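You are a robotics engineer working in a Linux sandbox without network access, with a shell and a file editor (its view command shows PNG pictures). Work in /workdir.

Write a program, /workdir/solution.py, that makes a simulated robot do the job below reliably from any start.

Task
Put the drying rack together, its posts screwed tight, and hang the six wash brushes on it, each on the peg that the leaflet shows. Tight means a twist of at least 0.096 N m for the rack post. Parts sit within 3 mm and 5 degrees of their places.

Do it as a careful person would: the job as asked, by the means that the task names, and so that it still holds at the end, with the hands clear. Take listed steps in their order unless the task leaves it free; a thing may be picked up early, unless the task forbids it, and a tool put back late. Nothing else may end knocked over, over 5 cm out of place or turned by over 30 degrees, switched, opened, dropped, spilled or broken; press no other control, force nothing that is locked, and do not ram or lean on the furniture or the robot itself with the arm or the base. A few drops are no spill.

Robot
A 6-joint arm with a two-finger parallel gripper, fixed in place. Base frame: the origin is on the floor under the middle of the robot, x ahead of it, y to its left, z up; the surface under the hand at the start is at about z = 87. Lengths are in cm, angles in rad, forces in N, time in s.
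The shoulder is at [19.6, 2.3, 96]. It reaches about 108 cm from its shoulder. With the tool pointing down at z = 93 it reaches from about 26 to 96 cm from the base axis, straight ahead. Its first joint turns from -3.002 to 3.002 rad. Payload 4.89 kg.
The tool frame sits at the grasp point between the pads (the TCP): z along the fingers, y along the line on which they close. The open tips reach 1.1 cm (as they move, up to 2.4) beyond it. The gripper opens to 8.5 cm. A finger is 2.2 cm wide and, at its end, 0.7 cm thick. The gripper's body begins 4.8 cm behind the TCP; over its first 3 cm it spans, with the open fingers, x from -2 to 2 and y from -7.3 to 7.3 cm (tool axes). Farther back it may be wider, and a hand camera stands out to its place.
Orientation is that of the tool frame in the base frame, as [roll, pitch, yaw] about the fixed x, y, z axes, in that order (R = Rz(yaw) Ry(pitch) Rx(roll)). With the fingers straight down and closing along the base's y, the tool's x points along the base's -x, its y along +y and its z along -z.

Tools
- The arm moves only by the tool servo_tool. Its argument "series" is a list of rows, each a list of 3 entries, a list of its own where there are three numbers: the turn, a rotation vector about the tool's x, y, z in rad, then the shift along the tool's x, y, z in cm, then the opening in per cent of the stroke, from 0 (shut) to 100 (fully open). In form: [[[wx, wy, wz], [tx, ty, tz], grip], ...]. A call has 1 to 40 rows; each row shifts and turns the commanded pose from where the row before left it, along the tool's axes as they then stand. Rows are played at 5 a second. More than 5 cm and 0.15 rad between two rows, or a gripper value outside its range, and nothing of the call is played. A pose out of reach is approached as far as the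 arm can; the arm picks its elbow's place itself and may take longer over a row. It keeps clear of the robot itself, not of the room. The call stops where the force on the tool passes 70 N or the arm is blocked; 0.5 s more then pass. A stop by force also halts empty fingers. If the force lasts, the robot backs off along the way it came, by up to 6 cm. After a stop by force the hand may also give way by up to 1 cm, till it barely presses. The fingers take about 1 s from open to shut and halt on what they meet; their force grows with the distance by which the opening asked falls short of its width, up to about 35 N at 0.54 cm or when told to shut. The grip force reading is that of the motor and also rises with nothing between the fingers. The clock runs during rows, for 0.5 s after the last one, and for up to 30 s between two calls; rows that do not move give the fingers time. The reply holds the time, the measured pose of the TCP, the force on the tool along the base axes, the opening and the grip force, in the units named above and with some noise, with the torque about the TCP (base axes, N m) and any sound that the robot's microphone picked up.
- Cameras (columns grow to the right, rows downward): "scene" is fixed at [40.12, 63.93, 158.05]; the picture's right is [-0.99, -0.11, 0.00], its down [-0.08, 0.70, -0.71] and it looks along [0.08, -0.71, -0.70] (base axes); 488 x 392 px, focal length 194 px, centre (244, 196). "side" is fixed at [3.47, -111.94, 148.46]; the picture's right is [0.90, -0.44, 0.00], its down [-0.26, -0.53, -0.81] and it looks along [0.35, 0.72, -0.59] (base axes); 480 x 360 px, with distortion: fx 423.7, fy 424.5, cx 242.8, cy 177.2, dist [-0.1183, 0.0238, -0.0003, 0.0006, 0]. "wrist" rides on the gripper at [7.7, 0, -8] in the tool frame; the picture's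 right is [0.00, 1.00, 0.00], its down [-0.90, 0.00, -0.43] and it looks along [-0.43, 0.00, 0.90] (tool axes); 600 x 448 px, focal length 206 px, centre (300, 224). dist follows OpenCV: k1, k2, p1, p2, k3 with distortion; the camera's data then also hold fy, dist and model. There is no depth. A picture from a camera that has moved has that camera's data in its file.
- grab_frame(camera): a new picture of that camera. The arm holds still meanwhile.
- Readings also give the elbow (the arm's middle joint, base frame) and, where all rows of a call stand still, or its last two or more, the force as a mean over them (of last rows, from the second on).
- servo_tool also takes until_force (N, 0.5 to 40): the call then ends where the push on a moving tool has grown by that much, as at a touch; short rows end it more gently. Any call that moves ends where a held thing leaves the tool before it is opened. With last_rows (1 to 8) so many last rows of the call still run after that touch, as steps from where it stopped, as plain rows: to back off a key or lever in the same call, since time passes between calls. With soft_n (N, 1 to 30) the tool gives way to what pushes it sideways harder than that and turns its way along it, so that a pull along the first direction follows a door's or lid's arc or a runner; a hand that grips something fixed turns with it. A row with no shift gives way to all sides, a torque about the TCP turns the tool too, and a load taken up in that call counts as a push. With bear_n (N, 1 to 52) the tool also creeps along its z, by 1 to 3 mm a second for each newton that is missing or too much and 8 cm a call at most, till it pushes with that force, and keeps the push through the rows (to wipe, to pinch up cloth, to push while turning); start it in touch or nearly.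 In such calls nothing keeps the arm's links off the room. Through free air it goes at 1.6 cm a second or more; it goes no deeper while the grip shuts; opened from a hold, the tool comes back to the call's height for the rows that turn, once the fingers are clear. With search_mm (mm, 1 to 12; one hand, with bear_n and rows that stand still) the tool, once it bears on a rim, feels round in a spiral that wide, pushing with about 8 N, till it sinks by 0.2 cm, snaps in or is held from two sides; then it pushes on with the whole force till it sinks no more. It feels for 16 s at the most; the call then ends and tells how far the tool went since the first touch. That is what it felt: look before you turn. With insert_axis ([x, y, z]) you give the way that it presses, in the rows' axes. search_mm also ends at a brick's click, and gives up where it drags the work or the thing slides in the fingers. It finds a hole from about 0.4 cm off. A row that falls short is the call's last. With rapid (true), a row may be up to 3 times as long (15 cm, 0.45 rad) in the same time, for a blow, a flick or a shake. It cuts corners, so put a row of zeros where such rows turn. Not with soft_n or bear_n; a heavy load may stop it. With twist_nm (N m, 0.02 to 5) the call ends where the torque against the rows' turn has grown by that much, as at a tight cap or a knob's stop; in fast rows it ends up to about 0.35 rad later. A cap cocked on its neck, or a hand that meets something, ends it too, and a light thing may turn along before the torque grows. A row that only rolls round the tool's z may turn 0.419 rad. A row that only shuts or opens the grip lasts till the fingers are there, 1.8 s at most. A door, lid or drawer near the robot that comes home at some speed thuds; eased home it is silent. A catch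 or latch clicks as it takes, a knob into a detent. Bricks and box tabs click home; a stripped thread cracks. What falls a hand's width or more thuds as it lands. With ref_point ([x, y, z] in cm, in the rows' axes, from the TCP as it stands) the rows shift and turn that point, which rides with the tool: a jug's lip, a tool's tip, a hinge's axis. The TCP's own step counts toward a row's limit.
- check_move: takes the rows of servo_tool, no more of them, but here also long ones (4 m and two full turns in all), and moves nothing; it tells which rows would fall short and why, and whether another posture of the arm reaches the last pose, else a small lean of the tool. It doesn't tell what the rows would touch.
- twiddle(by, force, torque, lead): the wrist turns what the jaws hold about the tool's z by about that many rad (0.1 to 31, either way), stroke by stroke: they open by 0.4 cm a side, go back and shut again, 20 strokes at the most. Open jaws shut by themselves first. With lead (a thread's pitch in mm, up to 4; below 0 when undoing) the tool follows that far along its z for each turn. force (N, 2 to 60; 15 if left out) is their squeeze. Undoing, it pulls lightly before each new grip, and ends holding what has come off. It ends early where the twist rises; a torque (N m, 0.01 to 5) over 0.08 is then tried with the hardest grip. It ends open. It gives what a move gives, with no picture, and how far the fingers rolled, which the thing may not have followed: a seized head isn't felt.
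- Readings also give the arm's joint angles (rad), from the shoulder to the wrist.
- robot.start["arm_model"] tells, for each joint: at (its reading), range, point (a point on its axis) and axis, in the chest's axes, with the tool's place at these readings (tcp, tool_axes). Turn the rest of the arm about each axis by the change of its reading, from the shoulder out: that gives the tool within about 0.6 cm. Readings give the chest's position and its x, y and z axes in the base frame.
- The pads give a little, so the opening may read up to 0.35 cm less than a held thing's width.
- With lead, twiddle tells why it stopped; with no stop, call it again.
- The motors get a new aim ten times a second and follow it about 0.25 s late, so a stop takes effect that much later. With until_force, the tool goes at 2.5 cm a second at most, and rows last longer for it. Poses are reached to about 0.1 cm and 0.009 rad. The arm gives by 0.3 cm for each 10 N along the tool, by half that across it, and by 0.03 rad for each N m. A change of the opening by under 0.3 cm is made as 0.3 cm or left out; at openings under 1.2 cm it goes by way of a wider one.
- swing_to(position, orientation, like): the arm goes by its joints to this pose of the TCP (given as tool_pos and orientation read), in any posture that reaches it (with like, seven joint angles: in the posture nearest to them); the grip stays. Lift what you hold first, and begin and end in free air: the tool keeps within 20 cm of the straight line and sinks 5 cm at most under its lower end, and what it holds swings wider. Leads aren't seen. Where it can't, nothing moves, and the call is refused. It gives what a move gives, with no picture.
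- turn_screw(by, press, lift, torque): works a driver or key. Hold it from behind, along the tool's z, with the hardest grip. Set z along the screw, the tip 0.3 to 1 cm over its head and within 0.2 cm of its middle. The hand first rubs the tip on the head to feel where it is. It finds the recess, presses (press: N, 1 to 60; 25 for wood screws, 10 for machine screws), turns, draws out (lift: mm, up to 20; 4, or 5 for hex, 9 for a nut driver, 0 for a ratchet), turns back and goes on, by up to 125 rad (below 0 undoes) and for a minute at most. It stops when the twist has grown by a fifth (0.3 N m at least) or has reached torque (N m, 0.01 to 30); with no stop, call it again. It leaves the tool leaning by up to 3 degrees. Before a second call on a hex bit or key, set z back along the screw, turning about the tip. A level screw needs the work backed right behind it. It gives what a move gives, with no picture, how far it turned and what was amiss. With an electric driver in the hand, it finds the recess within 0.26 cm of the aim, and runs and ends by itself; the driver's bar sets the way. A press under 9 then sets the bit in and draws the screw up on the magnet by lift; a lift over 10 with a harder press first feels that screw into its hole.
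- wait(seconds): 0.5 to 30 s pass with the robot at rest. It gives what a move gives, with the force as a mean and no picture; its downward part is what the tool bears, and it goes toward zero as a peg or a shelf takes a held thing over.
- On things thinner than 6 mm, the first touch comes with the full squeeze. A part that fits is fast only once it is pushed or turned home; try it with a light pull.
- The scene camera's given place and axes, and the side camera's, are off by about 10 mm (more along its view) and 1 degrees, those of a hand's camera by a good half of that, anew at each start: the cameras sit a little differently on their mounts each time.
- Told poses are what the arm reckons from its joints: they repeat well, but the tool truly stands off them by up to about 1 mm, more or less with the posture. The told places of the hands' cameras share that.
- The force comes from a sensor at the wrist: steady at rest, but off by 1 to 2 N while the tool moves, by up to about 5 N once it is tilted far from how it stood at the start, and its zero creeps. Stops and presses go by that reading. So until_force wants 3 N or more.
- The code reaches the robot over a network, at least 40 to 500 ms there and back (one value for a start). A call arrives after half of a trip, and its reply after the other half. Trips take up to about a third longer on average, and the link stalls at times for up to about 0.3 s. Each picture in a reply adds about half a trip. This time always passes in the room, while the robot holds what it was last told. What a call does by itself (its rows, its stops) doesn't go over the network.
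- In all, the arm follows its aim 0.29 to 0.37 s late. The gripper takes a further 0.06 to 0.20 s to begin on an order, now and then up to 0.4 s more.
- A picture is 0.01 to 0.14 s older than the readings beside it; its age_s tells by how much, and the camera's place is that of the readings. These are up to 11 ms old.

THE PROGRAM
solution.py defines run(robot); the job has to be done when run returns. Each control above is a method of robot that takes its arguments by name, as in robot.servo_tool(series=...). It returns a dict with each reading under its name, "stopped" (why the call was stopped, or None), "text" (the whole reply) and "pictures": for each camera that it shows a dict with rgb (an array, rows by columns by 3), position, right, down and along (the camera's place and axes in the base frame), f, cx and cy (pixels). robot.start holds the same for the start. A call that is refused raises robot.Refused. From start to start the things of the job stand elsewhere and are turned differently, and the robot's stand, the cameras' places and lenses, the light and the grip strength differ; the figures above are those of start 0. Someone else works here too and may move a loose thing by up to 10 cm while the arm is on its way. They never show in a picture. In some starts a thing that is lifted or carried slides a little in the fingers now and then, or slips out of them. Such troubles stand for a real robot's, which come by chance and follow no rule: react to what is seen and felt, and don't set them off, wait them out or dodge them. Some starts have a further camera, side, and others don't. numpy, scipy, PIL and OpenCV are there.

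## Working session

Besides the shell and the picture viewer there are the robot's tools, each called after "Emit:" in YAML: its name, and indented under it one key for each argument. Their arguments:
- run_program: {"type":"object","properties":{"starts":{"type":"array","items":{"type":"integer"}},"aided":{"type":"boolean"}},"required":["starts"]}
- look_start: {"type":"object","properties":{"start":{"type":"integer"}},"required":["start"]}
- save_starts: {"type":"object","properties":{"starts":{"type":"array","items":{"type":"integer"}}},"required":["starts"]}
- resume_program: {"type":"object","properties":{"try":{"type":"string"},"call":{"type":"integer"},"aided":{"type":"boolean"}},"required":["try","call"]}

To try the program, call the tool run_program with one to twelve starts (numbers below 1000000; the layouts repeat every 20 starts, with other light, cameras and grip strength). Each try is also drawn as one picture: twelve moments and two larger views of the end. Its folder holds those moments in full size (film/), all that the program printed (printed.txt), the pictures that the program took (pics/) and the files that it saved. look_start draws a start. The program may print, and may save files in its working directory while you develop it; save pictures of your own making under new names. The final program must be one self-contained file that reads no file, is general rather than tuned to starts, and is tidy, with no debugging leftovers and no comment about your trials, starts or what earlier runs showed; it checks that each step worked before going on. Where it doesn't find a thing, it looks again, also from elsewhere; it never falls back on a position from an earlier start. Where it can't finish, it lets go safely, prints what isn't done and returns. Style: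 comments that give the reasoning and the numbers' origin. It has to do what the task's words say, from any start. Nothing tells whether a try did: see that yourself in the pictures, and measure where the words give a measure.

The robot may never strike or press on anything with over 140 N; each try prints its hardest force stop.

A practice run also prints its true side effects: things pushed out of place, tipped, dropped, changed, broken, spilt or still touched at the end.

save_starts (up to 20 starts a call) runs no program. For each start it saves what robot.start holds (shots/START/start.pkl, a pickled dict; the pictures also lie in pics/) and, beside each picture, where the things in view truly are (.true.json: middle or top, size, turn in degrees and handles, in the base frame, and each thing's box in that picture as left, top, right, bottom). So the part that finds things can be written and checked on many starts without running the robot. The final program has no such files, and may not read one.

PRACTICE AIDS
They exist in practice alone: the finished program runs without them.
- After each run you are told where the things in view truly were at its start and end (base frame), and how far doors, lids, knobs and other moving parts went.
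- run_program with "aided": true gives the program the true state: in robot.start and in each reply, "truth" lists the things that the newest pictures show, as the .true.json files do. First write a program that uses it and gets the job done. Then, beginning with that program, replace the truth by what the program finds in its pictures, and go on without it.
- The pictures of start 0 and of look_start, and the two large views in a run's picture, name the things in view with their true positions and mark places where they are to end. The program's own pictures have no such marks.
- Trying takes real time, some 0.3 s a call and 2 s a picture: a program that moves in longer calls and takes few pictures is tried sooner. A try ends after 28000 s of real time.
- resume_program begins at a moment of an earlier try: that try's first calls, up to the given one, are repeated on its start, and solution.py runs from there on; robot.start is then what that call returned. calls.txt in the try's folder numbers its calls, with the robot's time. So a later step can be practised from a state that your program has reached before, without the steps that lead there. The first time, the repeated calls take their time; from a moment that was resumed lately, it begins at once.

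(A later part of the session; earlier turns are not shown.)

```bash
cd /workdir && cat src/c_vision.py src/c_search.py
```

```text
# ---------------------------------------------------------------------------------------------
# Seeing: the parts' edges are fitted to pictures of the wrist camera.
# ---------------------------------------------------------------------------------------------
def tone(rgb):
    """Brightness, redness and blueness as logarithms, so that light and cast only add to them."""
    logs = np.log(np.maximum(rgb, 0) + 8.0)
    return np.stack([logs.mean(-1), logs[..., 0] - logs[..., 1], logs[..., 2] - logs[..., 1]], -1)


class View:
    """One picture of the wrist camera, with where the hand was and how wide it stood."""

    def __init__(self, picture, hand, width, lens):
        rgb = np.asarray(picture["rgb"])
        self.f = float(picture["f"])
        self.centre = np.array([picture["cx"], picture["cy"]], float) - 0.5  # pixel middles
        if picture.get("dist") is not None:
            fy = picture.get("fy", self.f)
            given = np.array([[self.f, 0, self.centre[0]], [0, fy, self.centre[1]], [0, 0, 1]])
            square = np.array([[self.f, 0, self.centre[0]], [0, self.f, self.centre[1]], [0, 0, 1]])
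            rgb = cv2.undistort(rgb, given, np.asarray(picture["dist"], float), None, square)
        self.rgb = rgb.astype(np.float32)
        self.hand, self.width = hand, width
        self.lens, self.screens, self._masks = lens, [], {}
        tones = tone(self.rgb[::4, ::4]).reshape(-1, 3)
        # Light wood is about 1.2 times as red, and 0.7 times as blue, as it is green.
        wooden = (tones[:, 0] > np.log(70)) & (np.abs(tones[:, 1:] - (0.25, -0.38)) < (0.17, 0.2)).all(1)
        self.wood = np.median(tones[wooden] if wooden.mean() > 0.02 else tones, axis=0)

    @property
    def camera(self):
        return self.hand @ self.lens.mount

    def pixels(self, points):
        q = apply(inv(self.camera), points)
        return self.f * q[..., :2] / np.maximum(q[..., 2:], 0.3) + self.centre

    def sample(self, uv, image=None):
        uv = np.clip(uv, -1e4, 1e4).astype(np.float32)
        return cv2.remap(self.rgb if image is None else image, uv[..., 0], uv[..., 1],
                         cv2.INTER_LINEAR, borderMode=cv2.BORDER_CONSTANT)

    def free(self):
        """Where the picture shows the room and not the gripper or its own border."""
        key = (self.lens.mount.tobytes(), self.lens.doubt_px)
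        if key not in self._masks:
            mask = np.zeros(self.rgb.shape[:2], np.uint8)
            for corners in gripper_blocks(self.width):
                uv = np.clip(self.pixels(apply(self.hand, corners)), -4000, 4000)
                cv2.fillConvexPoly(mask, cv2.convexHull(np.round(uv).astype(np.int32)), 1)
            grow = 2 * self.lens.doubt_px + 1
            mask = cv2.dilate(mask, np.ones((grow, grow), np.uint8))
            mask[:3] = mask[-3:] = mask[:, :3] = mask[:, -3:] = 1
            self._masks.clear()
            self._masks[key] = 1 - mask
        return self._masks[key]

    def behind(self, blocks):
        """The same view, in which these boxes hide what lies behind them."""
        view = copy.copy(self)
        view.screens = blocks
        return view

    def shows(self, points):
        shown = (apply(inv(self.camera), points)[..., 2] > 1.0) & (self.colours(points, self.free()) > 0)
        if self.screens:
            into = inv(np.array([middle for middle, _ in self.screens]))
            # A point right beside a box's outline would be drawn onto that outline.
            half = np.array([half for _, half in self.screens])[:, None] + 0.12
            eye = (into @ self.camera[:, 3])[:, None, :3]
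            ray = (points - self.camera[:3, 3]) @ into[:, :3, :3].transpose(0, 2, 1) + 1e-9
            cuts = np.array([(-half - eye) / ray, (half - eye) / ray])
            enter, leave = cuts.min(0).max(-1), cuts.max(0).min(-1)
            shown &= ~((enter < leave) & (enter < 1) & (leave > 0)).any(0)
        return shown

    def colours(self, points, image=None):
        uv = self.pixels(points)
        return self.sample(uv, image) if uv.ndim == 3 else self.sample(uv[None], image)[0]


class Lens:
    """The wrist camera's place on the hand: as told at first, then as calibrated."""

    def __init__(self, mount):
        self.told = self.mount = mount
        self.doubt_px = 22  # 1 cm at the fingers' distance, until the camera is calibrated


def told_camera(picture):
    axes = np.array([picture["right"], picture["down"], picture["along"]], float).T
    return pose(picture["position"], Rotation.from_matrix(axes).as_matrix())


def box(xs, ys, zs):
    return np.array(list(itertools.product(xs, ys, zs)), float)


def tip_reach(width):
    """How far the finger tips stand beyond the TCP: they swing on 5.7 cm links."""
    return -3.25 + np.sqrt(5.65 ** 2 - min(max(width / 2 - 0.6, -0.6), 3.7) ** 2)


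def gripper_blocks(width):
    """Convex blocks, in the tool's axes, that cover what the camera sees of the gripper."""
    half, tip = width / 2, tip_reach(width)
    blocks = [np.vstack([box((-1.9, 1.9), (-1.7, 1.7), (-5.2,)), box((-2.0, 2.6), (-3.2, 3.2), (-6.3,)),
                         box((-2.0, 3.7), (-3.7, 3.7), (-9.0,))])]
    for side in (1, -1):
        flip = np.array([1, side, 1])
        pad = box((-1.1, 1.1), (half, half + 0.75), (tip - 3.8, tip))
        back = np.vstack([box((-0.8, 0.8), (half + 0.5, half + 1.25), (tip - 0.8,)),
                          box((-1.3, 1.3), (half + 0.3, half + 2.2), (tip - 3.8,))])
        knuckle = box((-1.5, 1.5), (half + 0.1, half + 3.0), (tip - 5.2, tip - 3.7))
        links = np.vstack([box((-1.9, 1.9), (half + 0.1, half + 3.0), (tip - 4.9,)),
                           box((-1.9, 1.9), (0.6, 7.0), (-8.5,))])
        blocks += [block * flip for block in (pad, back, knuckle, links)]
    return blocks


class Edges:
    """Points along a part's edges, in its own axes.

    Each has its place, the edge's direction, and the outward normals of the two faces that meet
    there. The second normal is as long as its face is wide. A point with a radius lies on the
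    axis of a round piece and stands for that piece's outline, whichever way it is seen.
    """

    def __init__(self, *tables):
        self.table = np.vstack(tables)
        self.place, self.way, self.top, self.side = (self.table[:, i:i + 3] for i in (0, 3, 6, 9))
        self.radius = self.table[:, 12]

    def where(self, keep):
        return Edges(self.table[keep])


def outline(corners, z, up=1, side=0.0, closed=True, pitch=0.2):
    """Edge points of a counter-clockwise outline on a face at height z that looks up or down."""
    corners = np.asarray(corners, float)
    if closed:
        corners = np.vstack([corners, corners[:1]])
    run = np.r_[0, np.cumsum(norm(np.diff(corners, axis=0), axis=1))]
    count = max(int(round(run[-1] / pitch)), 1)
    at = (np.arange(count) + 0.5) * run[-1] / count
    piece = np.searchsorted(run, at) - 1
    way = unit(corners[piece + 1] - corners[piece])
    table = np.zeros((count, 13))
    table[:, :2] = corners[piece] + way * (at - run[piece])[:, None]
    table[:, 2], table[:, 3:5], table[:, 8] = z, way, up
    table[:, 9], table[:, 10] = way[:, 1] * side, -way[:, 0] * side
    return table


def prism(corners, low, high, **options):
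    return np.vstack([outline(corners, high, 1, high - low, **options),
                      outline(corners, low, -1, high - low, **options)])


def rod(start, end, radius, end_radius=None, pitch=0.2):
    start, end = np.asarray(start, float), np.asarray(end, float)
    count = max(int(round(norm(end - start) / pitch)), 1)
    at = (np.arange(count) + 0.5) / count
    table = np.zeros((count, 13))
    table[:, :3] = start + at[:, None] * (end - start)
    table[:, 3:6] = unit(end - start)
    table[:, 12] = radius + at * ((radius if end_radius is None else end_radius) - radius)
    other = table.copy()
    other[:, 12] *= -1
    return np.vstack([table, other])


def moved(T, table):
    out = table.copy()
    out[:, :3] = apply(T, table[:, :3])
    for i in (3, 6, 9):
        out[:, i:i + 3] = table[:, i:i + 3] @ T[:3, :3].T
    return out


def arc(x, y, radius, start=0.0, end=2 * np.pi, count=24):
    angles = np.linspace(start, end, count + 1)
    return np.c_[x + radius * np.cos(angles), y + radius * np.sin(angles)]


def circle(x, y, radius):
    return arc(x, y, radius)[:-1]


def oblong(length, width, radius=0.0, x=0.0, y=0.0):
    return np.vstack([arc(x + i * (length / 2 - radius), y + j * (width / 2 - radius), radius,
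                          k * np.pi / 2, (k + 1) * np.pi / 2, 6 if radius else 0)
                      for k, (i, j) in enumerate(((1, 1), (-1, 1), (-1, -1), (1, -1)))])


PROFILE_STEP = 0.5  # pixels between samples across an edge


class Trace:
    """A part's visible edges as one view would show them, and the contrast found across them."""

    def __init__(self, edges, T, view, reach):
        eye = apply(inv(T), view.camera[:3, 3])
        sight = eye - edges.place
        distance = norm(sight, axis=1)
        across = np.cross(edges.way, unit(sight))
        slant = norm(across, axis=1)
        ratio = np.clip(edges.radius / np.maximum(distance * slant, 1e-6), -1, 1)
        toward = np.cross(unit(across), edges.way)
        points = edges.place + edges.radius[:, None] * (
            unit(across) * np.sqrt(1 - ratio ** 2)[:, None] + toward * ratio[:, None])
        top_seen = (sight * edges.top).sum(1) > 0.1 * distance
        side_px = view.f * (sight * edges.side).sum(1) / distance ** 2
        # Two edges under 2 px apart blur into one, which lies on neither of them.
        crease = np.where(top_seen, (side_px < 0.4) | (side_px > 2.0), side_px > 2.0)
        seen = np.where(edges.radius != 0, slant > 0.25, crease & (slant > 0.1))
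        self.seen = seen & view.shows(apply(T, points))
        self.count = int(self.seen.sum())
        if not self.count:
            return
        points, way = points[self.seen], edges.way[self.seen]
        self.uv = view.pixels(apply(T, points))
        along = unit(view.pixels(apply(T, points + 0.01 * way)) - self.uv)
        self.normal = np.c_[along[:, 1], -along[:, 0]]

        # Pixels across the edge for each step of the part, and for each step of the camera.
        to_camera = inv(view.camera) @ T
        q = apply(to_camera, points)
        slope = view.f / q[:, 2:] * np.c_[self.normal, -(self.normal * q[:, :2]).sum(1) / q[:, 2]]
        self.by_camera = -np.c_[slope, np.cross(q, slope)]
        slope = slope @ to_camera[:3, :3]
        self.by_part = np.c_[slope, np.cross(points, slope)]

        self.half = int(np.ceil(reach / PROFILE_STEP)) + 2
        offsets = np.arange(-self.half, self.half + 1) * PROFILE_STEP
        line = self.uv[:, None] + offsets[None, :, None] * self.normal[:, None]
        colour = sum(view.sample(line + k * along[:, None]) for k in (-1, 0, 1)) / 3
        change = gaussian_filter1d(colour, 1.2, axis=1, order=1, mode="nearest") / PROFILE_STEP
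        # Shadows change brightness alone, so a change of hue counts for more.
        grey = change.mean(2, keepdims=True)
        self.slope = norm(grey + 2.0 * (change - grey), axis=2) / np.sqrt(3)
        light = gaussian_filter1d(colour.mean(2), 5.0, axis=1, mode="nearest")
        contrast = self.slope / (light + 25.0)
        usable = view.sample(line, view.free()) > 0
        self.strength = usable * contrast ** 2 / (contrast ** 2 + 0.03 ** 2)
        self.peak = np.zeros_like(usable)
        self.peak[:, 1:-1] = ((self.slope[:, 1:-1] >= self.slope[:, :-2])
                              & (self.slope[:, 1:-1] > self.slope[:, 2:]))

    def nearest(self, spread):
        """For each point the offset in pixels of the likeliest edge, and that edge's strength."""
        offsets = np.arange(-self.half, self.half + 1) * PROFILE_STEP
        merit = self.peak * self.strength * np.sqrt(self.slope) * np.exp(-0.5 * (offsets / spread) ** 2)
        best = np.clip(merit.argmax(1), 1, len(offsets) - 2)
        rows = np.arange(self.count)
        before, at, after = (self.slope[rows, best + k] for k in (-1, 0, 1))
        fine = np.clip(0.5 * (before - after) / np.minimum(before - 2 * at + after, -1e-6), -1, 1)
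        return offsets[best] + fine * PROFILE_STEP, self.strength[rows, best] * self.peak[rows, best]

    def merit(self, steps, blur):
        """How much edge the points would lie on after each of these steps of the part."""
        ridge = maximum_filter1d(self.peak * self.strength, 1 + 2 * int(blur / PROFILE_STEP / 2), axis=1)
        ridge = gaussian_filter1d(ridge, max(blur / PROFILE_STEP / 2, 1.0), axis=1)
        index = np.rint(steps @ self.by_part.T / PROFILE_STEP).astype(int) + self.half
        return ridge[np.arange(self.count), np.clip(index, 0, 2 * self.half)].sum(1)


def traces(edges, T, views, reach):
    found = (Trace(edges, T, view, reach) for view in views)
    return [trace for trace in found if trace.count]


def weights(offset, strength, spread):
    return strength / (1 + (offset / (0.5 * spread)) ** 2) ** 2


class Fit:
    """A part's pose, the share of its visible edges found there, and how many were in view."""

    def __init__(self, T, support=0.0, count=0):
        self.T, self.support, self.count = T, support, count
        self.sureness = np.zeros((6, 6))  # the inverse covariance of a step from T
        self.likeness = 1.0  # how well the colour agrees

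    @property
    def score(self):
        return self.support * min(self.count / 60, 1)

    @property
    def good(self):
        """A thing is still there if its edges are: they score 0.6 to 0.9, and grain, shadows or
        other things under 0.45."""
        return self.score > 0.5

    @property
    def merit(self):
        """In a search the colour counts as well."""
        return self.score * min(self.likeness / 0.55, 1)


def fit(edges, T, views, doubt):
    """Fit a part to views. `doubt` is how far off T may be, in each of the part's six freedoms."""
    doubt = np.asarray(doubt, float)
    start, random = T, np.random.default_rng(0)
    # A random search, narrowing round its best tries, gets past the neighbouring edges that
    # would trap a descent.
    for scale in (1.0, 0.3):
        probe = traces(edges, T, views, 1.0)
        if not probe:
            return Fit(start)
        swing = np.percentile(np.concatenate([norm(t.by_part * doubt, axis=1) for t in probe]), 80) * scale
        if swing < 0.5:
            break
        found, steps = traces(edges, T, views, min(2 * swing + 2, 60)), np.zeros((1, 6))
        for width in (1.0, 0.4, 0.2, 0.1):
            tries = np.repeat(steps, 1200 // len(steps), axis=0)
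            steps = np.vstack([steps, tries + random.uniform(-1, 1, tries.shape) * doubt * scale * width])
            steps = np.clip(steps, -1.2 * doubt * scale, 1.2 * doubt * scale)
            merit = sum(t.merit(steps, 0.25 * swing * width) for t in found)
            steps = steps[np.argsort(1.5 * ((steps / np.maximum(doubt, 1e-6)) ** 2).sum(1) - merit)[:40]]
        T = T @ nudge(steps[0])
    for spread in (1.5, 1.0, 1.0, 0.7, 0.7):
        stiff = np.diag(1 / np.maximum(doubt, 1e-5) ** 2)
        normal, right = stiff.copy(), -stiff @ step_between(start, T)
        for trace in traces(edges, T, views, 3.0):
            offset, strength = trace.nearest(spread)
            w = weights(offset, strength, spread) / 0.5 ** 2
            normal += trace.by_part.T @ (trace.by_part * w[:, None])
            right += trace.by_part.T @ (w * offset)
        T = T @ nudge(np.linalg.solve(normal, right))
    found = rate(edges, T, views)
    found.sureness = normal - stiff
    return found


def rate(edges, T, views):
    """A long part that has moved along itself still matches its long edges. So the share of all
    edges that are found is averaged with that of the edges across the worst direction."""
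    found = traces(edges, T, views, 3.0)
    if not found:
        return Fit(T)
    offset, strength = (np.concatenate(column) for column in zip(*(trace.nearest(0.7) for trace in found)))
    hit = strength * np.exp(-0.5 * (offset / 0.6) ** 2)
    across, few = unit(np.vstack([trace.by_part[:, :3] for trace in found])), 4 * np.eye(3)
    worst = eigh(across.T * hit @ across + few * hit.mean(), across.T @ across + few)[0][0]
    return Fit(T, (hit.mean() + worst) / 2, len(hit))


def calibrate(lens, T, sightings, height_doubt=10.0):
    """Find the camera's true place on the hand from sightings, pairs of a view and a fit, of a
    thing that lies level near T. With the right mount they all tell of the same pose.

    Returns that pose and the number of sightings that agree with it.
    """
    # The arm's own errors, 0.04 cm and 0.002 rad, bound what one view can tell.
    floor = np.diag(np.repeat([0.04, 0.002], 3) ** 2)
    seen = [(view.hand, inv(view.camera) @ found.T, np.linalg.cholesky(inv(inv(found.sureness + 1e-3 * np.eye(6)) + floor)).T)
            for view, found in sightings]

    def placed(p):
        return shift(*p[6:9]) @ T @ spin(Z, p[9])

    def misfit(p):
        mount = lens.mount @ nudge(p[:6])
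        told = np.r_[step_between(lens.told, mount) / np.repeat([0.8, 0.012], 3), p[8] / height_doubt]
        return np.concatenate([told] + [root @ step_between(sighted, inv(hand @ mount) @ placed(p))
                                        for hand, sighted, root in seen])

    p = least_squares(misfit, np.zeros(10), x_scale="jac").x
    p = least_squares(misfit, p, x_scale="jac", loss="cauchy", f_scale=2.0).x
    agreeing = int((norm(misfit(p)[7:].reshape(-1, 6), axis=1) < 6).sum())
    lens.mount = lens.mount @ nudge(p[:6])
    return placed(p), agreeing


def edge_field(rgb):
    """For each pixel how sure an edge is (0 to 1) and, as an angle doubled, which way it faces."""
    smooth = cv2.GaussianBlur(rgb, (0, 0), 0.7)
    light = cv2.GaussianBlur(rgb.mean(2), (0, 0), 2.5) + 25.0
    change = (cv2.Sobel(smooth, -1, 1, 0) + 1j * cv2.Sobel(smooth, -1, 0, 1)) / 8
    grey = change.mean(2, keepdims=True)
    doubled = ((grey + 2.0 * (change - grey)) ** 2).mean(2) / light ** 2
    return doubled / (np.abs(doubled) + 0.035 ** 2)


def peaks(score, size):
    """The indices of the highest local maxima, best first."""
    found = np.argwhere((score == maximum_filter(score, size, mode="wrap")) & (score > -0.15))
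    return found[np.argsort(-score[tuple(found.T)])[:40]]


def grid(centre, half, pitch, z):
    ticks = np.arange(-half, half, pitch)
    x, y = np.meshgrid(centre[0] + ticks, centre[1] + ticks)
    return np.dstack([x, y, np.full_like(x, z)])


def search_lying(part, lying, views, centre, half):
    """Likely poses of a part that rests as `lying` has it, but anywhere and turned any way.

    The views are redrawn as a plan at the height of the part's upper edges, and the part's
    drawing, edges and paint, is slid and turned over that plan.
    """
    pitch = part.grain
    table = moved(lying, part.edges.table)
    place, way, radius = table[:, :3], table[:, 3:6], table[:, 12]
    place = place + radius[:, None] * unit(np.cross(way, Z))
    upper = (np.abs(way[:, 2]) < 0.5) & ((radius != 0) | (table[:, 8] > 0.5))
    place, way = place[upper], way[upper]
    middle = np.r_[(place.min(0) + place.max(0))[:2] / 2, 0]
    paint = apply(lying, part.paint) - middle
    place = place - middle

    places = grid(centre, half, pitch, place[:, 2].mean())
    plan, cover = np.zeros(places.shape, np.float32), np.zeros(places.shape[:2], np.float32)
    for view in views:
        rgb = view.colours(places)
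        shown = cv2.erode(view.shows(places).astype(np.uint8), np.ones((5, 5), np.uint8))
        field = edge_field(rgb)
        plan += shown[..., None] * np.dstack([field.real, field.imag, part.likeness(tone(rgb) - view.wood) - 1])
        cover += shown
    plan /= np.maximum(cover, 1)[..., None]

    reach = int(norm(place[:, :2], axis=1).max() / pitch) + 2
    plan = cv2.copyMakeBorder(plan, reach, reach, reach, reach, cv2.BORDER_CONSTANT)
    span = np.pi if part.even else 2 * np.pi
    yaws = np.linspace(0, span, int(span * reach / 2.5), endpoint=False)
    scores = np.zeros((len(yaws), *cover.shape), np.float32)
    for k, yaw in enumerate(yaws):
        drawing = np.zeros((2 * reach + 1, 2 * reach + 1, 3), np.float32)
        facing = -np.exp(2j * (np.arctan2(way[:, 1], way[:, 0]) + yaw)) / len(place)
        for points, layer, value in ((place, 0, facing.real), (place, 1, facing.imag), (paint, 2, 0.5 / len(paint))):
            cell = np.rint(apply(spin(Z, yaw), points) / pitch).astype(int) + reach
            np.add.at(drawing, (cell[:, 1], cell[:, 0], layer), value)
        scores[k] = cv2.matchTemplate(plan, drawing, cv2.TM_CCORR)
    return [level(*places[row, column, :2], 0, yaws[k]) @ pose(-middle) @ lying
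            for k, row, column in peaks(scores, (9, 15, 15))]


def search_standing(radius, low, high, views, centre, half):
    """Likely places of an upright rod: where both its flanks lie on edges in all the views."""
    places = grid(centre, half, 0.25, 0.0)
    total, cover = np.zeros(places.shape[:2]), np.zeros(places.shape[:2])
    for view in views:
        field = edge_field(view.rgb)
        field = np.dstack([field.real, field.imag, view.free()]).astype(np.float32)
        flank = radius * unit(np.cross(places - view.camera[:3, 3], Z))
        for side in (-1, 1):
            ends = [view.pixels(places + side * flank + z * Z) for z in (low, high)]
            run = (ends[1] - ends[0]) @ (1, 1j)
            facing = -np.conj(run / np.maximum(np.abs(run), 20)) ** 2
            for z in np.linspace(low, high, 8):
                seen = view.colours(places + side * flank + z * Z, field)
                total += seen[..., 2] * ((seen[..., 0] + 1j * seen[..., 1]) * facing).real
                cover += seen[..., 2]
    score = total / np.maximum(cover, 0.7 * 16 * len(views))
    return [places[row, column, :2] for row, column in peaks(score, 9)]
```

```bash
cd /workdir && cat src/d_parts.py src/e_room.py
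```

```text
# ---------------------------------------------------------------------------------------------
# The parts. Sizes were measured in close pictures of them, in cm.
# ---------------------------------------------------------------------------------------------
WHITE = np.array([0.3, -0.15, 0.16])  # its tone, less that of the table


class Part:
    """What a kind of thing looks like, the boxes that it fills, and how it may be held.

    `paint` are points on its plain faces and `tint` is their tone less the table's. `rests` are
    the ways in which it lies on the table. `even` says that half a turn about z leaves it the
    same. `grain` is the step, in cm, of a search for it.
    """

    def __init__(self, name, edges, boxes, paint, tint, grips=(), rests=(np.eye(4),), even=False, grain=0.25):
        self.name, self.edges, self.boxes = name, Edges(edges), boxes
        self.paint, self.tint = np.array(paint, float), np.array(tint)
        self.grips, self.rests, self.even, self.grain = grips, rests, even, grain
        self.middle = (np.min(boxes, axis=(0, 1)) + np.max(boxes, axis=(0, 1))) / 2

    def likeness(self, tones):
        """Shade changes brightness by a half, and glare takes a tone a good part of the way to white."""
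        spread = np.r_[0.5, np.full(2, 0.07 + 0.25 * norm(self.tint[1:]))]
        tints = (self.tint, self.tint + 0.3 * (WHITE - self.tint))
        return np.exp(-0.5 * np.minimum(*((((tones - tint) / spread) ** 2).sum(-1) for tint in tints)))

    def astray(self, A, B):
        """How far the part at pose A is from filling its place at pose B."""
        return norm(apply(A, self.paint)[:, None] - apply(B, self.paint), axis=2).min(1).max()

    def blocks(self, T):
        return [block(low, high, T) for low, high in self.boxes]


class Grip:
    """The tool's pose T in a part's axes, with the widths that go with it.

    In `frame` the fingers close along y, lean about y and reach down to the point `low`. They
    come open by `opening` from `clear` cm away, and then are told the width `shut`.
    """

    def __init__(self, low, width, opening, lean=0.0, flip=0.0, shut=0.0, clear=5.0, frame=np.eye(4)):
        tips = shift(*low) @ shift(z=1.1 * abs(np.sin(lean)))
        self.T = frame @ tips @ spin(Y, lean) @ spin(Z, flip) @ DOWN @ shift(z=-tip_reach(width))
        self.width, self.opening, self.shut, self.clear = width, opening, shut, clear


FLIPS = (0.0, np.pi)  # the camera to one side or the other
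LEANS = (0.0, 0.35, -0.35)  # leaning gains 7 cm of reach
ROUND = np.radians([0, 30, -30, 60, -60, 90, -90, 120, -120, 150, -150, 180])

# Base: origin under its middle, x to the right as seen from the front, y toward the studs. It
# is wider than the gripper opens, so it is held by the wall between its recesses; once the
# dishes are in, their end walls are pinched with it.
BASE_TOP, STUD_TOP, RECESS_FLOOR = 1.95, 3.2, 1.25
STUDS = ((-7.6, 2.4), (7.6, 2.4))
RECESSES = ((-5.8, -1.7), (5.8, -1.7))
BASE = Part(
    "base",
    np.vstack([prism(oblong(24.4, 9.8, 0.62), 0, BASE_TOP, pitch=0.3)]
              + [outline(oblong(11.16, 4.14, 0, x, y)[::-1], BASE_TOP, side=0.8, pitch=0.3) for x, y in RECESSES]
              + [rod((x, y, BASE_TOP + 0.1), (x, y, STUD_TOP - 0.2), 0.22, pitch=0.1) for x, y in STUDS]),
    [((-12.2, -4.9, 0), (12.2, 4.9, BASE_TOP))] + [((x - 0.25, y - 0.25, BASE_TOP), (x + 0.25, y + 0.25, STUD_TOP)) for x, y in STUDS],
    box(np.linspace(-11, 11, 23), (1.0, 1.6, 3.2, 4.2, -4.3), (BASE_TOP,)), (-0.6, -0.17, 0.21),
    [Grip((-1.2, 0, RECESS_FLOOR + 0.13), 0.44, 2.5, flip=flip, clear=4.0, frame=spin(Z, np.pi / 2)) for flip in FLIPS],
    grain=0.4)
FILLED_BASE_GRIPS = [Grip((-1.7, 0, RECESS_FLOOR + 0.5), 0.9, 2.8, lean, flip, clear=4.0, frame=spin(Z, np.pi / 2))
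                     for lean in (0, 0.2, -0.2) for flip in FLIPS]

# Dish: origin under its middle, x along it. The tips stay above the recess's 0.7 cm deep wall.
DISH_TOP = 1.66
DISH = Part(
    "dish",
    np.vstack([outline(oblong(10.96, 3.96, 0.5), DISH_TOP, side=1.4),
               outline(oblong(10.5, 3.5, 0.28)[::-1], DISH_TOP, side=1.4)]),
    [((-5.5, -2, 0), (5.5, 2, DISH_TOP))],
    box(np.linspace(-4.5, 4.5, 13), (-1, 0, 1), (1.0,)), (0.3, -0.16, 0.18),
    [Grip((x, 0, 0.9), 3.96, 5.4, lean, flip, shut=3.6) for x in (0, 2.5, -2.5) for lean in LEANS for flip in FLIPS],
    even=True, grain=0.2)

# Post: origin in the middle of its foot, z up to the brass pin. Standing, it is taken from above,
# as deep as its pin allows; lying, it is taken from the side, with the camera toward its foot.
POST_SHOULDER, POST_TOP = 16.9, 18.8
POST = Part(
    "post",
    np.vstack([rod((0, 0, 0.2), (0, 0, POST_SHOULDER - 0.2), 0.99),
               outline(circle(0, 0, 0.95), POST_SHOULDER, side=3, pitch=0.15),
               outline(circle(0, 0, 0.97), 0, -1, side=3, pitch=0.15),
               rod((0, 0, POST_SHOULDER + 0.2), (0, 0, POST_TOP - 0.4), 0.38, pitch=0.1),
               outline(circle(0, 0, 0.24), POST_TOP, side=1, pitch=0.1)]),
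    [((-0.95, -0.95, 0), (0.95, 0.95, POST_SHOULDER)), ((-0.38, -0.38, POST_SHOULDER), (0.38, 0.38, POST_TOP))],
    box((0,), (0,), np.linspace(1, 16, 31)), (-0.2, 0.07, -0.15),
    [Grip((0, 0, POST_SHOULDER - 4.2), 2.0, 3.6, flip=flip, clear=7.2) for flip in ROUND]
    + [Grip((x, 0, -0.8), 2.0, 3.4, lean, np.pi, frame=spin(Y, -np.pi / 2)) for x in (12, 9, 15) for lean in (0.35, 0.6, 0.1)],
    [shift(z=1.0) @ spin(Y, np.pi / 2)])

# Holder: a slab with two pins, on which the posts stand at first.
HOLDER_TOP = 1.2
HOLDER = Part(
    "holder", prism(oblong(12.0, 5.6), 0, HOLDER_TOP),
    [((-6, -2.8, 0), (6, 2.8, HOLDER_TOP)), ((-3.5, -0.3, 0), (3.5, 0.3, 2.3))],
    box(np.linspace(-5.3, 5.3, 11), (-2, 2), (HOLDER_TOP,)), (-0.85, 0.155, -0.1), even=True, grain=0.3)

# Rail: origin under the middle of the bar, x along it, the pegs pointing to -y. A finger fits
# between two pegs.
RAIL_TOP, RAIL_HALF, PEG_HEIGHT, PEG_LENGTH = 1.6, 1.2, 0.8, 3.1
PEGS = [(k - 2.5) * 3.79 for k in range(6)]
PEG = np.vstack([rod((0, 0, 0.3), (0, 0, 2.5), 0.19), rod((0, 0, 2.75), (0, 0, 3.07), 0.29, 0.12, pitch=0.1),
                 outline(circle(0, 0, 0.29), 2.73, side=0.5, pitch=0.12)])
RAIL = Part(
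    "rail",
    np.vstack([prism(oblong(23.0, 2 * RAIL_HALF), 0, RAIL_TOP)]
              + [outline(circle(x, 0, 0.46), RAIL_TOP, pitch=0.1) for x, _ in STUDS]
              + [moved(shift(x, -RAIL_HALF, PEG_HEIGHT) @ spin(X, np.pi / 2), PEG) for x in PEGS]),
    [((-11.5, -RAIL_HALF, 0), (11.5, RAIL_HALF, RAIL_TOP))]
    + [((x - 0.2, -RAIL_HALF - PEG_LENGTH, 0.6), (x + 0.2, -RAIL_HALF, 1.0)) for x in PEGS],
    box(np.linspace(-6, 6, 13), (-0.6, 0, 0.6), (RAIL_TOP,)), (0.14, 0.01, -0.06),
    [Grip((x, 0, 0.28), 2.4, 4.0, lean, flip) for x in (0, 3.79, -3.79) for lean in (0, 0.25, -0.25) for flip in FLIPS])

# Brush: origin in the middle of its eye, x from the bristles to the eye, z through the flat side.
# At first the brushes lie across the two bars of a rest.
BRUSH_HALF, EYE_RADIUS, ON_REST = 0.33, 0.51, 1.55
REST_BARS = [((x - 0.5, -2.2, -ON_REST), (x + 0.5, 2.2, -0.35)) for x in (-1.15, -9.65)]


def brush(colour, width, length, tint):
    end, half = 0.94 - length, width / 2
    root, ferrule = end + 2.78, end + 4.62
    flank = np.array([(ferrule, half - 0.03), (ferrule + 0.55, half - 0.03), (ferrule + 2.05, 0.63),
                      (-4.5, 0.685), (-2.05, 0.59), (-0.52, 0.72)])
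    handle = np.vstack([flank * (1, -1), arc(0, 0, 0.87, -2.2, 2.2)[1:-1], flank[::-1]])
    bristles = [(root, half - 0.04), (end, half - 0.06), (end, 0.06 - half), (root, 0.04 - half)]
    edges = [prism(handle, -BRUSH_HALF, BRUSH_HALF, closed=False, pitch=0.15),
             prism(circle(0, 0, EYE_RADIUS)[::-1], -BRUSH_HALF, BRUSH_HALF, pitch=0.08),
             outline(bristles, 0.1, closed=False)]
    edges += [outline([(x, -half), (x, half)], 0.31, closed=False) for x in (root, ferrule)]
    boxes = [((ferrule + 1.3, -0.7, -BRUSH_HALF), (0.9, 0.7, BRUSH_HALF)),
             ((end, -half, -BRUSH_HALF), (ferrule + 1.3, half, BRUSH_HALF))]
    # The handle's belly is gripped with a lean: hanging it, the hand then points a little down,
    # which keeps the wrist off its straight, singular posture. On the table the tips go less deep.
    grips = [Grip((x, 0, low), 1.37, 2.7, lean) for x in (-4.5, -3.0) for low in (-0.88, -0.2) for lean in (0.35, 0.5, 0.2, 0.65)]
    grips += [Grip((x, 0, -0.2), 1.37, 2.7, lean, flip) for x in (-4.5, -2.2) for lean in (0, -0.35, 0.35) for flip in FLIPS]
    return Part(colour + " brush", np.vstack(edges), boxes, box(np.linspace(ferrule + 0.5, -1, 20), (-0.25, 0.25), (0,)),
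                tint, grips, [shift(z=BRUSH_HALF)])


# In the order in which the leaflet shows them on the pegs, from left to right: widest first.
BRUSHES = [brush("red", 3.4, 15.1, (-0.75, 1.05, 0.02)), brush("yellow", 3.0, 14.7, (-0.42, 0.04, -1.4)),
           brush("green", 2.6, 14.3, (-0.6, -0.78, -0.26)), brush("blue", 2.2, 13.9, (-0.58, -0.67, 0.78)),
           brush("white", 1.8, 13.5, (0.3, -0.14, 0.14)), brush("black", 1.4, 13.1, (-1.15, -0.11, 0.16))]


# ---------------------------------------------------------------------------------------------
# Keeping clear: the arm is a set of spheres, what stands about is a set of boxes.
# ---------------------------------------------------------------------------------------------
# The robot's own camera mast and its head, triangulated in pictures of the scene camera.
MAST = [block((-11.7, -18.9, 80), (-7.7, -14.9, 160)), block((-11, -21, 151), (3, -7, 162))]


def hand_spheres(width):
    """Rows of x, y, z and radius, in the tool's axes: fingers, links, body and camera."""
    half, tip = width / 2, tip_reach(width)
    finger = [(x, half + 0.4, tip - back, 0.42) for x in (-0.75, 0, 0.75) for back in (0.38, 1.2)]
    finger += [(0, half + 1.0, tip - 2.6, 1.2), (0, half + 1.5, tip - 4.5, 1.8),
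               (0, half / 2 + 3.0, -4.6, 2.2), (0, 4.3, -7.0, 2.5)]
    body = [(0, 0, -7.6, 3.0), (0, 0, -11.0, 4.2), (0, 0, -15.0, 4.2), (0, 0, -19.0, 4.5),
            (8.3, 0, -9.3, 2.9), (5.0, 0, -11.5, 2.2)]
    return np.vstack([finger, np.multiply(finger, (1, -1, 1, 1)), body])


def frame_points(blocks):
    """Spheres of no size over the boxes' edges and faces: they stand for a part that moves."""
    points = np.vstack([apply(middle, box(*[np.linspace(-h, h, 2 + int(2 * h / 1.7)) for h in half]))
                        for middle, half in blocks])
    return np.c_[points, np.zeros(len(points))]


class Room:
    """Gaps between the arm, with what it holds, and a set of boxes, the first being the table."""

    MARGIN = 1.2  # cm: rows cut corners, and the boxes' places are known only so well

    def __init__(self, arm, blocks, load=None, width=None):
        self.arm = arm
        self.reserve = 0.0  # rad that the joints keep in hand, beyond the least
        blocks = blocks + MAST
        self.into = np.array([inv(middle) for middle, _ in blocks])
        self.half = np.array([half for _, half in blocks])
        self.hand = hand_spheres(arm.width if width is None else width)
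        if load is not None:
            self.hand = np.vstack([self.hand, load])

    def distances(self, spheres):
        """The gap from each box to the nearest of these spheres."""
        out = np.abs(spheres[:, :3] @ self.into[:, :3, :3].transpose(0, 2, 1)
                     + self.into[:, None, :3, 3]) - self.half[:, None]
        return (norm(np.maximum(out, 0), axis=2) + np.minimum(out.max(2), 0) - spheres[:, 3]).min(1)

    def gaps(self, T):
        """The gap to each box and the joint angles; None for a pose that the arm can't take, or
        only with its elbow or its wrist all but straight."""
        q = self.arm.chain.joints(T)
        if q is None or min(self.arm.chain.spare(q) - 0.03, q[2] - 0.28, abs(np.sin(q[4])) - 0.15) < self.reserve:
            return None, None
        hand = np.c_[apply(T, self.hand[:, :3]), self.hand[:, 3]]
        return self.distances(np.vstack([hand, self.arm.chain.spheres(T, q)])), q

    def gap(self, *poses):
        """The least gap at these poses; far below zero if one of them is out of reach. The table
        is known to within 0.1 cm, so any gap to it counts as ample."""
        least = np.inf
        for T in poses:
            gaps = self.gaps(T)[0]
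            if gaps is None or gaps[0] < 0:
                return -100.0
            least = min(least, gaps[1:].min())
        return least

    def passes(self, start, goal, least):
        last = self.arm.chain.joints(start)
        for T in self.arm.way(start, goal, stride=1.2, swing=0.08):
            gaps, q = self.gaps(T)
            if gaps is None or (gaps < least).any() or (last is not None and np.abs(q - last).max() > 0.5):
                return False
            last = q
        return True

    def path(self, start, goal, heights, stations):
        """The shortest clear way: straight, or backing off, rising and passing by a station."""
        here, there = self.gaps(start)[0], self.gaps(goal)[0]
        if there is None or there.min() < -0.1:
            return None
        # The hand may leave, or come to, a box that is nearer than the margin, but no nearer.
        least = np.minimum(self.MARGIN, there if here is None else np.minimum(here, there)) - 0.15

        def raised(T, z):
            return pose((T[0, 3], T[1, 3], max(T[2, 3], z)), T[:3, :3])

        ways = []
        for z, back, fore in itertools.product([0, *heights], (0, 6), (0, 6)):
            leave, come = start @ shift(z=-back), goal @ shift(z=-fore)
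            a, b = raised(leave, z), raised(come, z)
            middles = [[], [pose(a[:3, 3], b[:3, :3])], [pose(b[:3, 3], a[:3, :3])]]
            for x, y in stations:
                spot = (x, y, max(a[2, 3], b[2, 3]))
                middles.append([pose(spot, a[:3, :3]), pose(spot, b[:3, :3])])
            ways += [[start, leave, a, *middle, b, come, goal] for middle in middles]
        ways = [[start] + [b for a, b in zip(way, way[1:]) if not np.allclose(a, b)] for way in ways]
        ways.sort(key=lambda way: sum(apart(a, b) + 2.0 for a, b in zip(way, way[1:])))
        known = {}

        def clear(a, b):
            key = a.tobytes() + b.tobytes()
            if key not in known:
                known[key] = self.passes(a, b, least)
            return known[key]

        return next((way[1:] or [goal] for way in ways if all(map(clear, way, way[1:]))), None)


def hand_turn(side, tilt=0.0):
    """Fingers down with the camera toward the heading `side`, then tipped toward the camera."""
    return spin(Z, side) @ spin(Y, -tilt) @ DOWN


def gaze(mount, target, turn, distance):
    """The tool's pose that shows the target 15 degrees over the picture's middle, off the fingers."""
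    sight = apply(mount, distance * np.array([0, -np.sin(0.26), np.cos(0.26)]))
    return pose(np.asarray(target) - turn[:3, :3] @ sight, turn[:3, :3])
```

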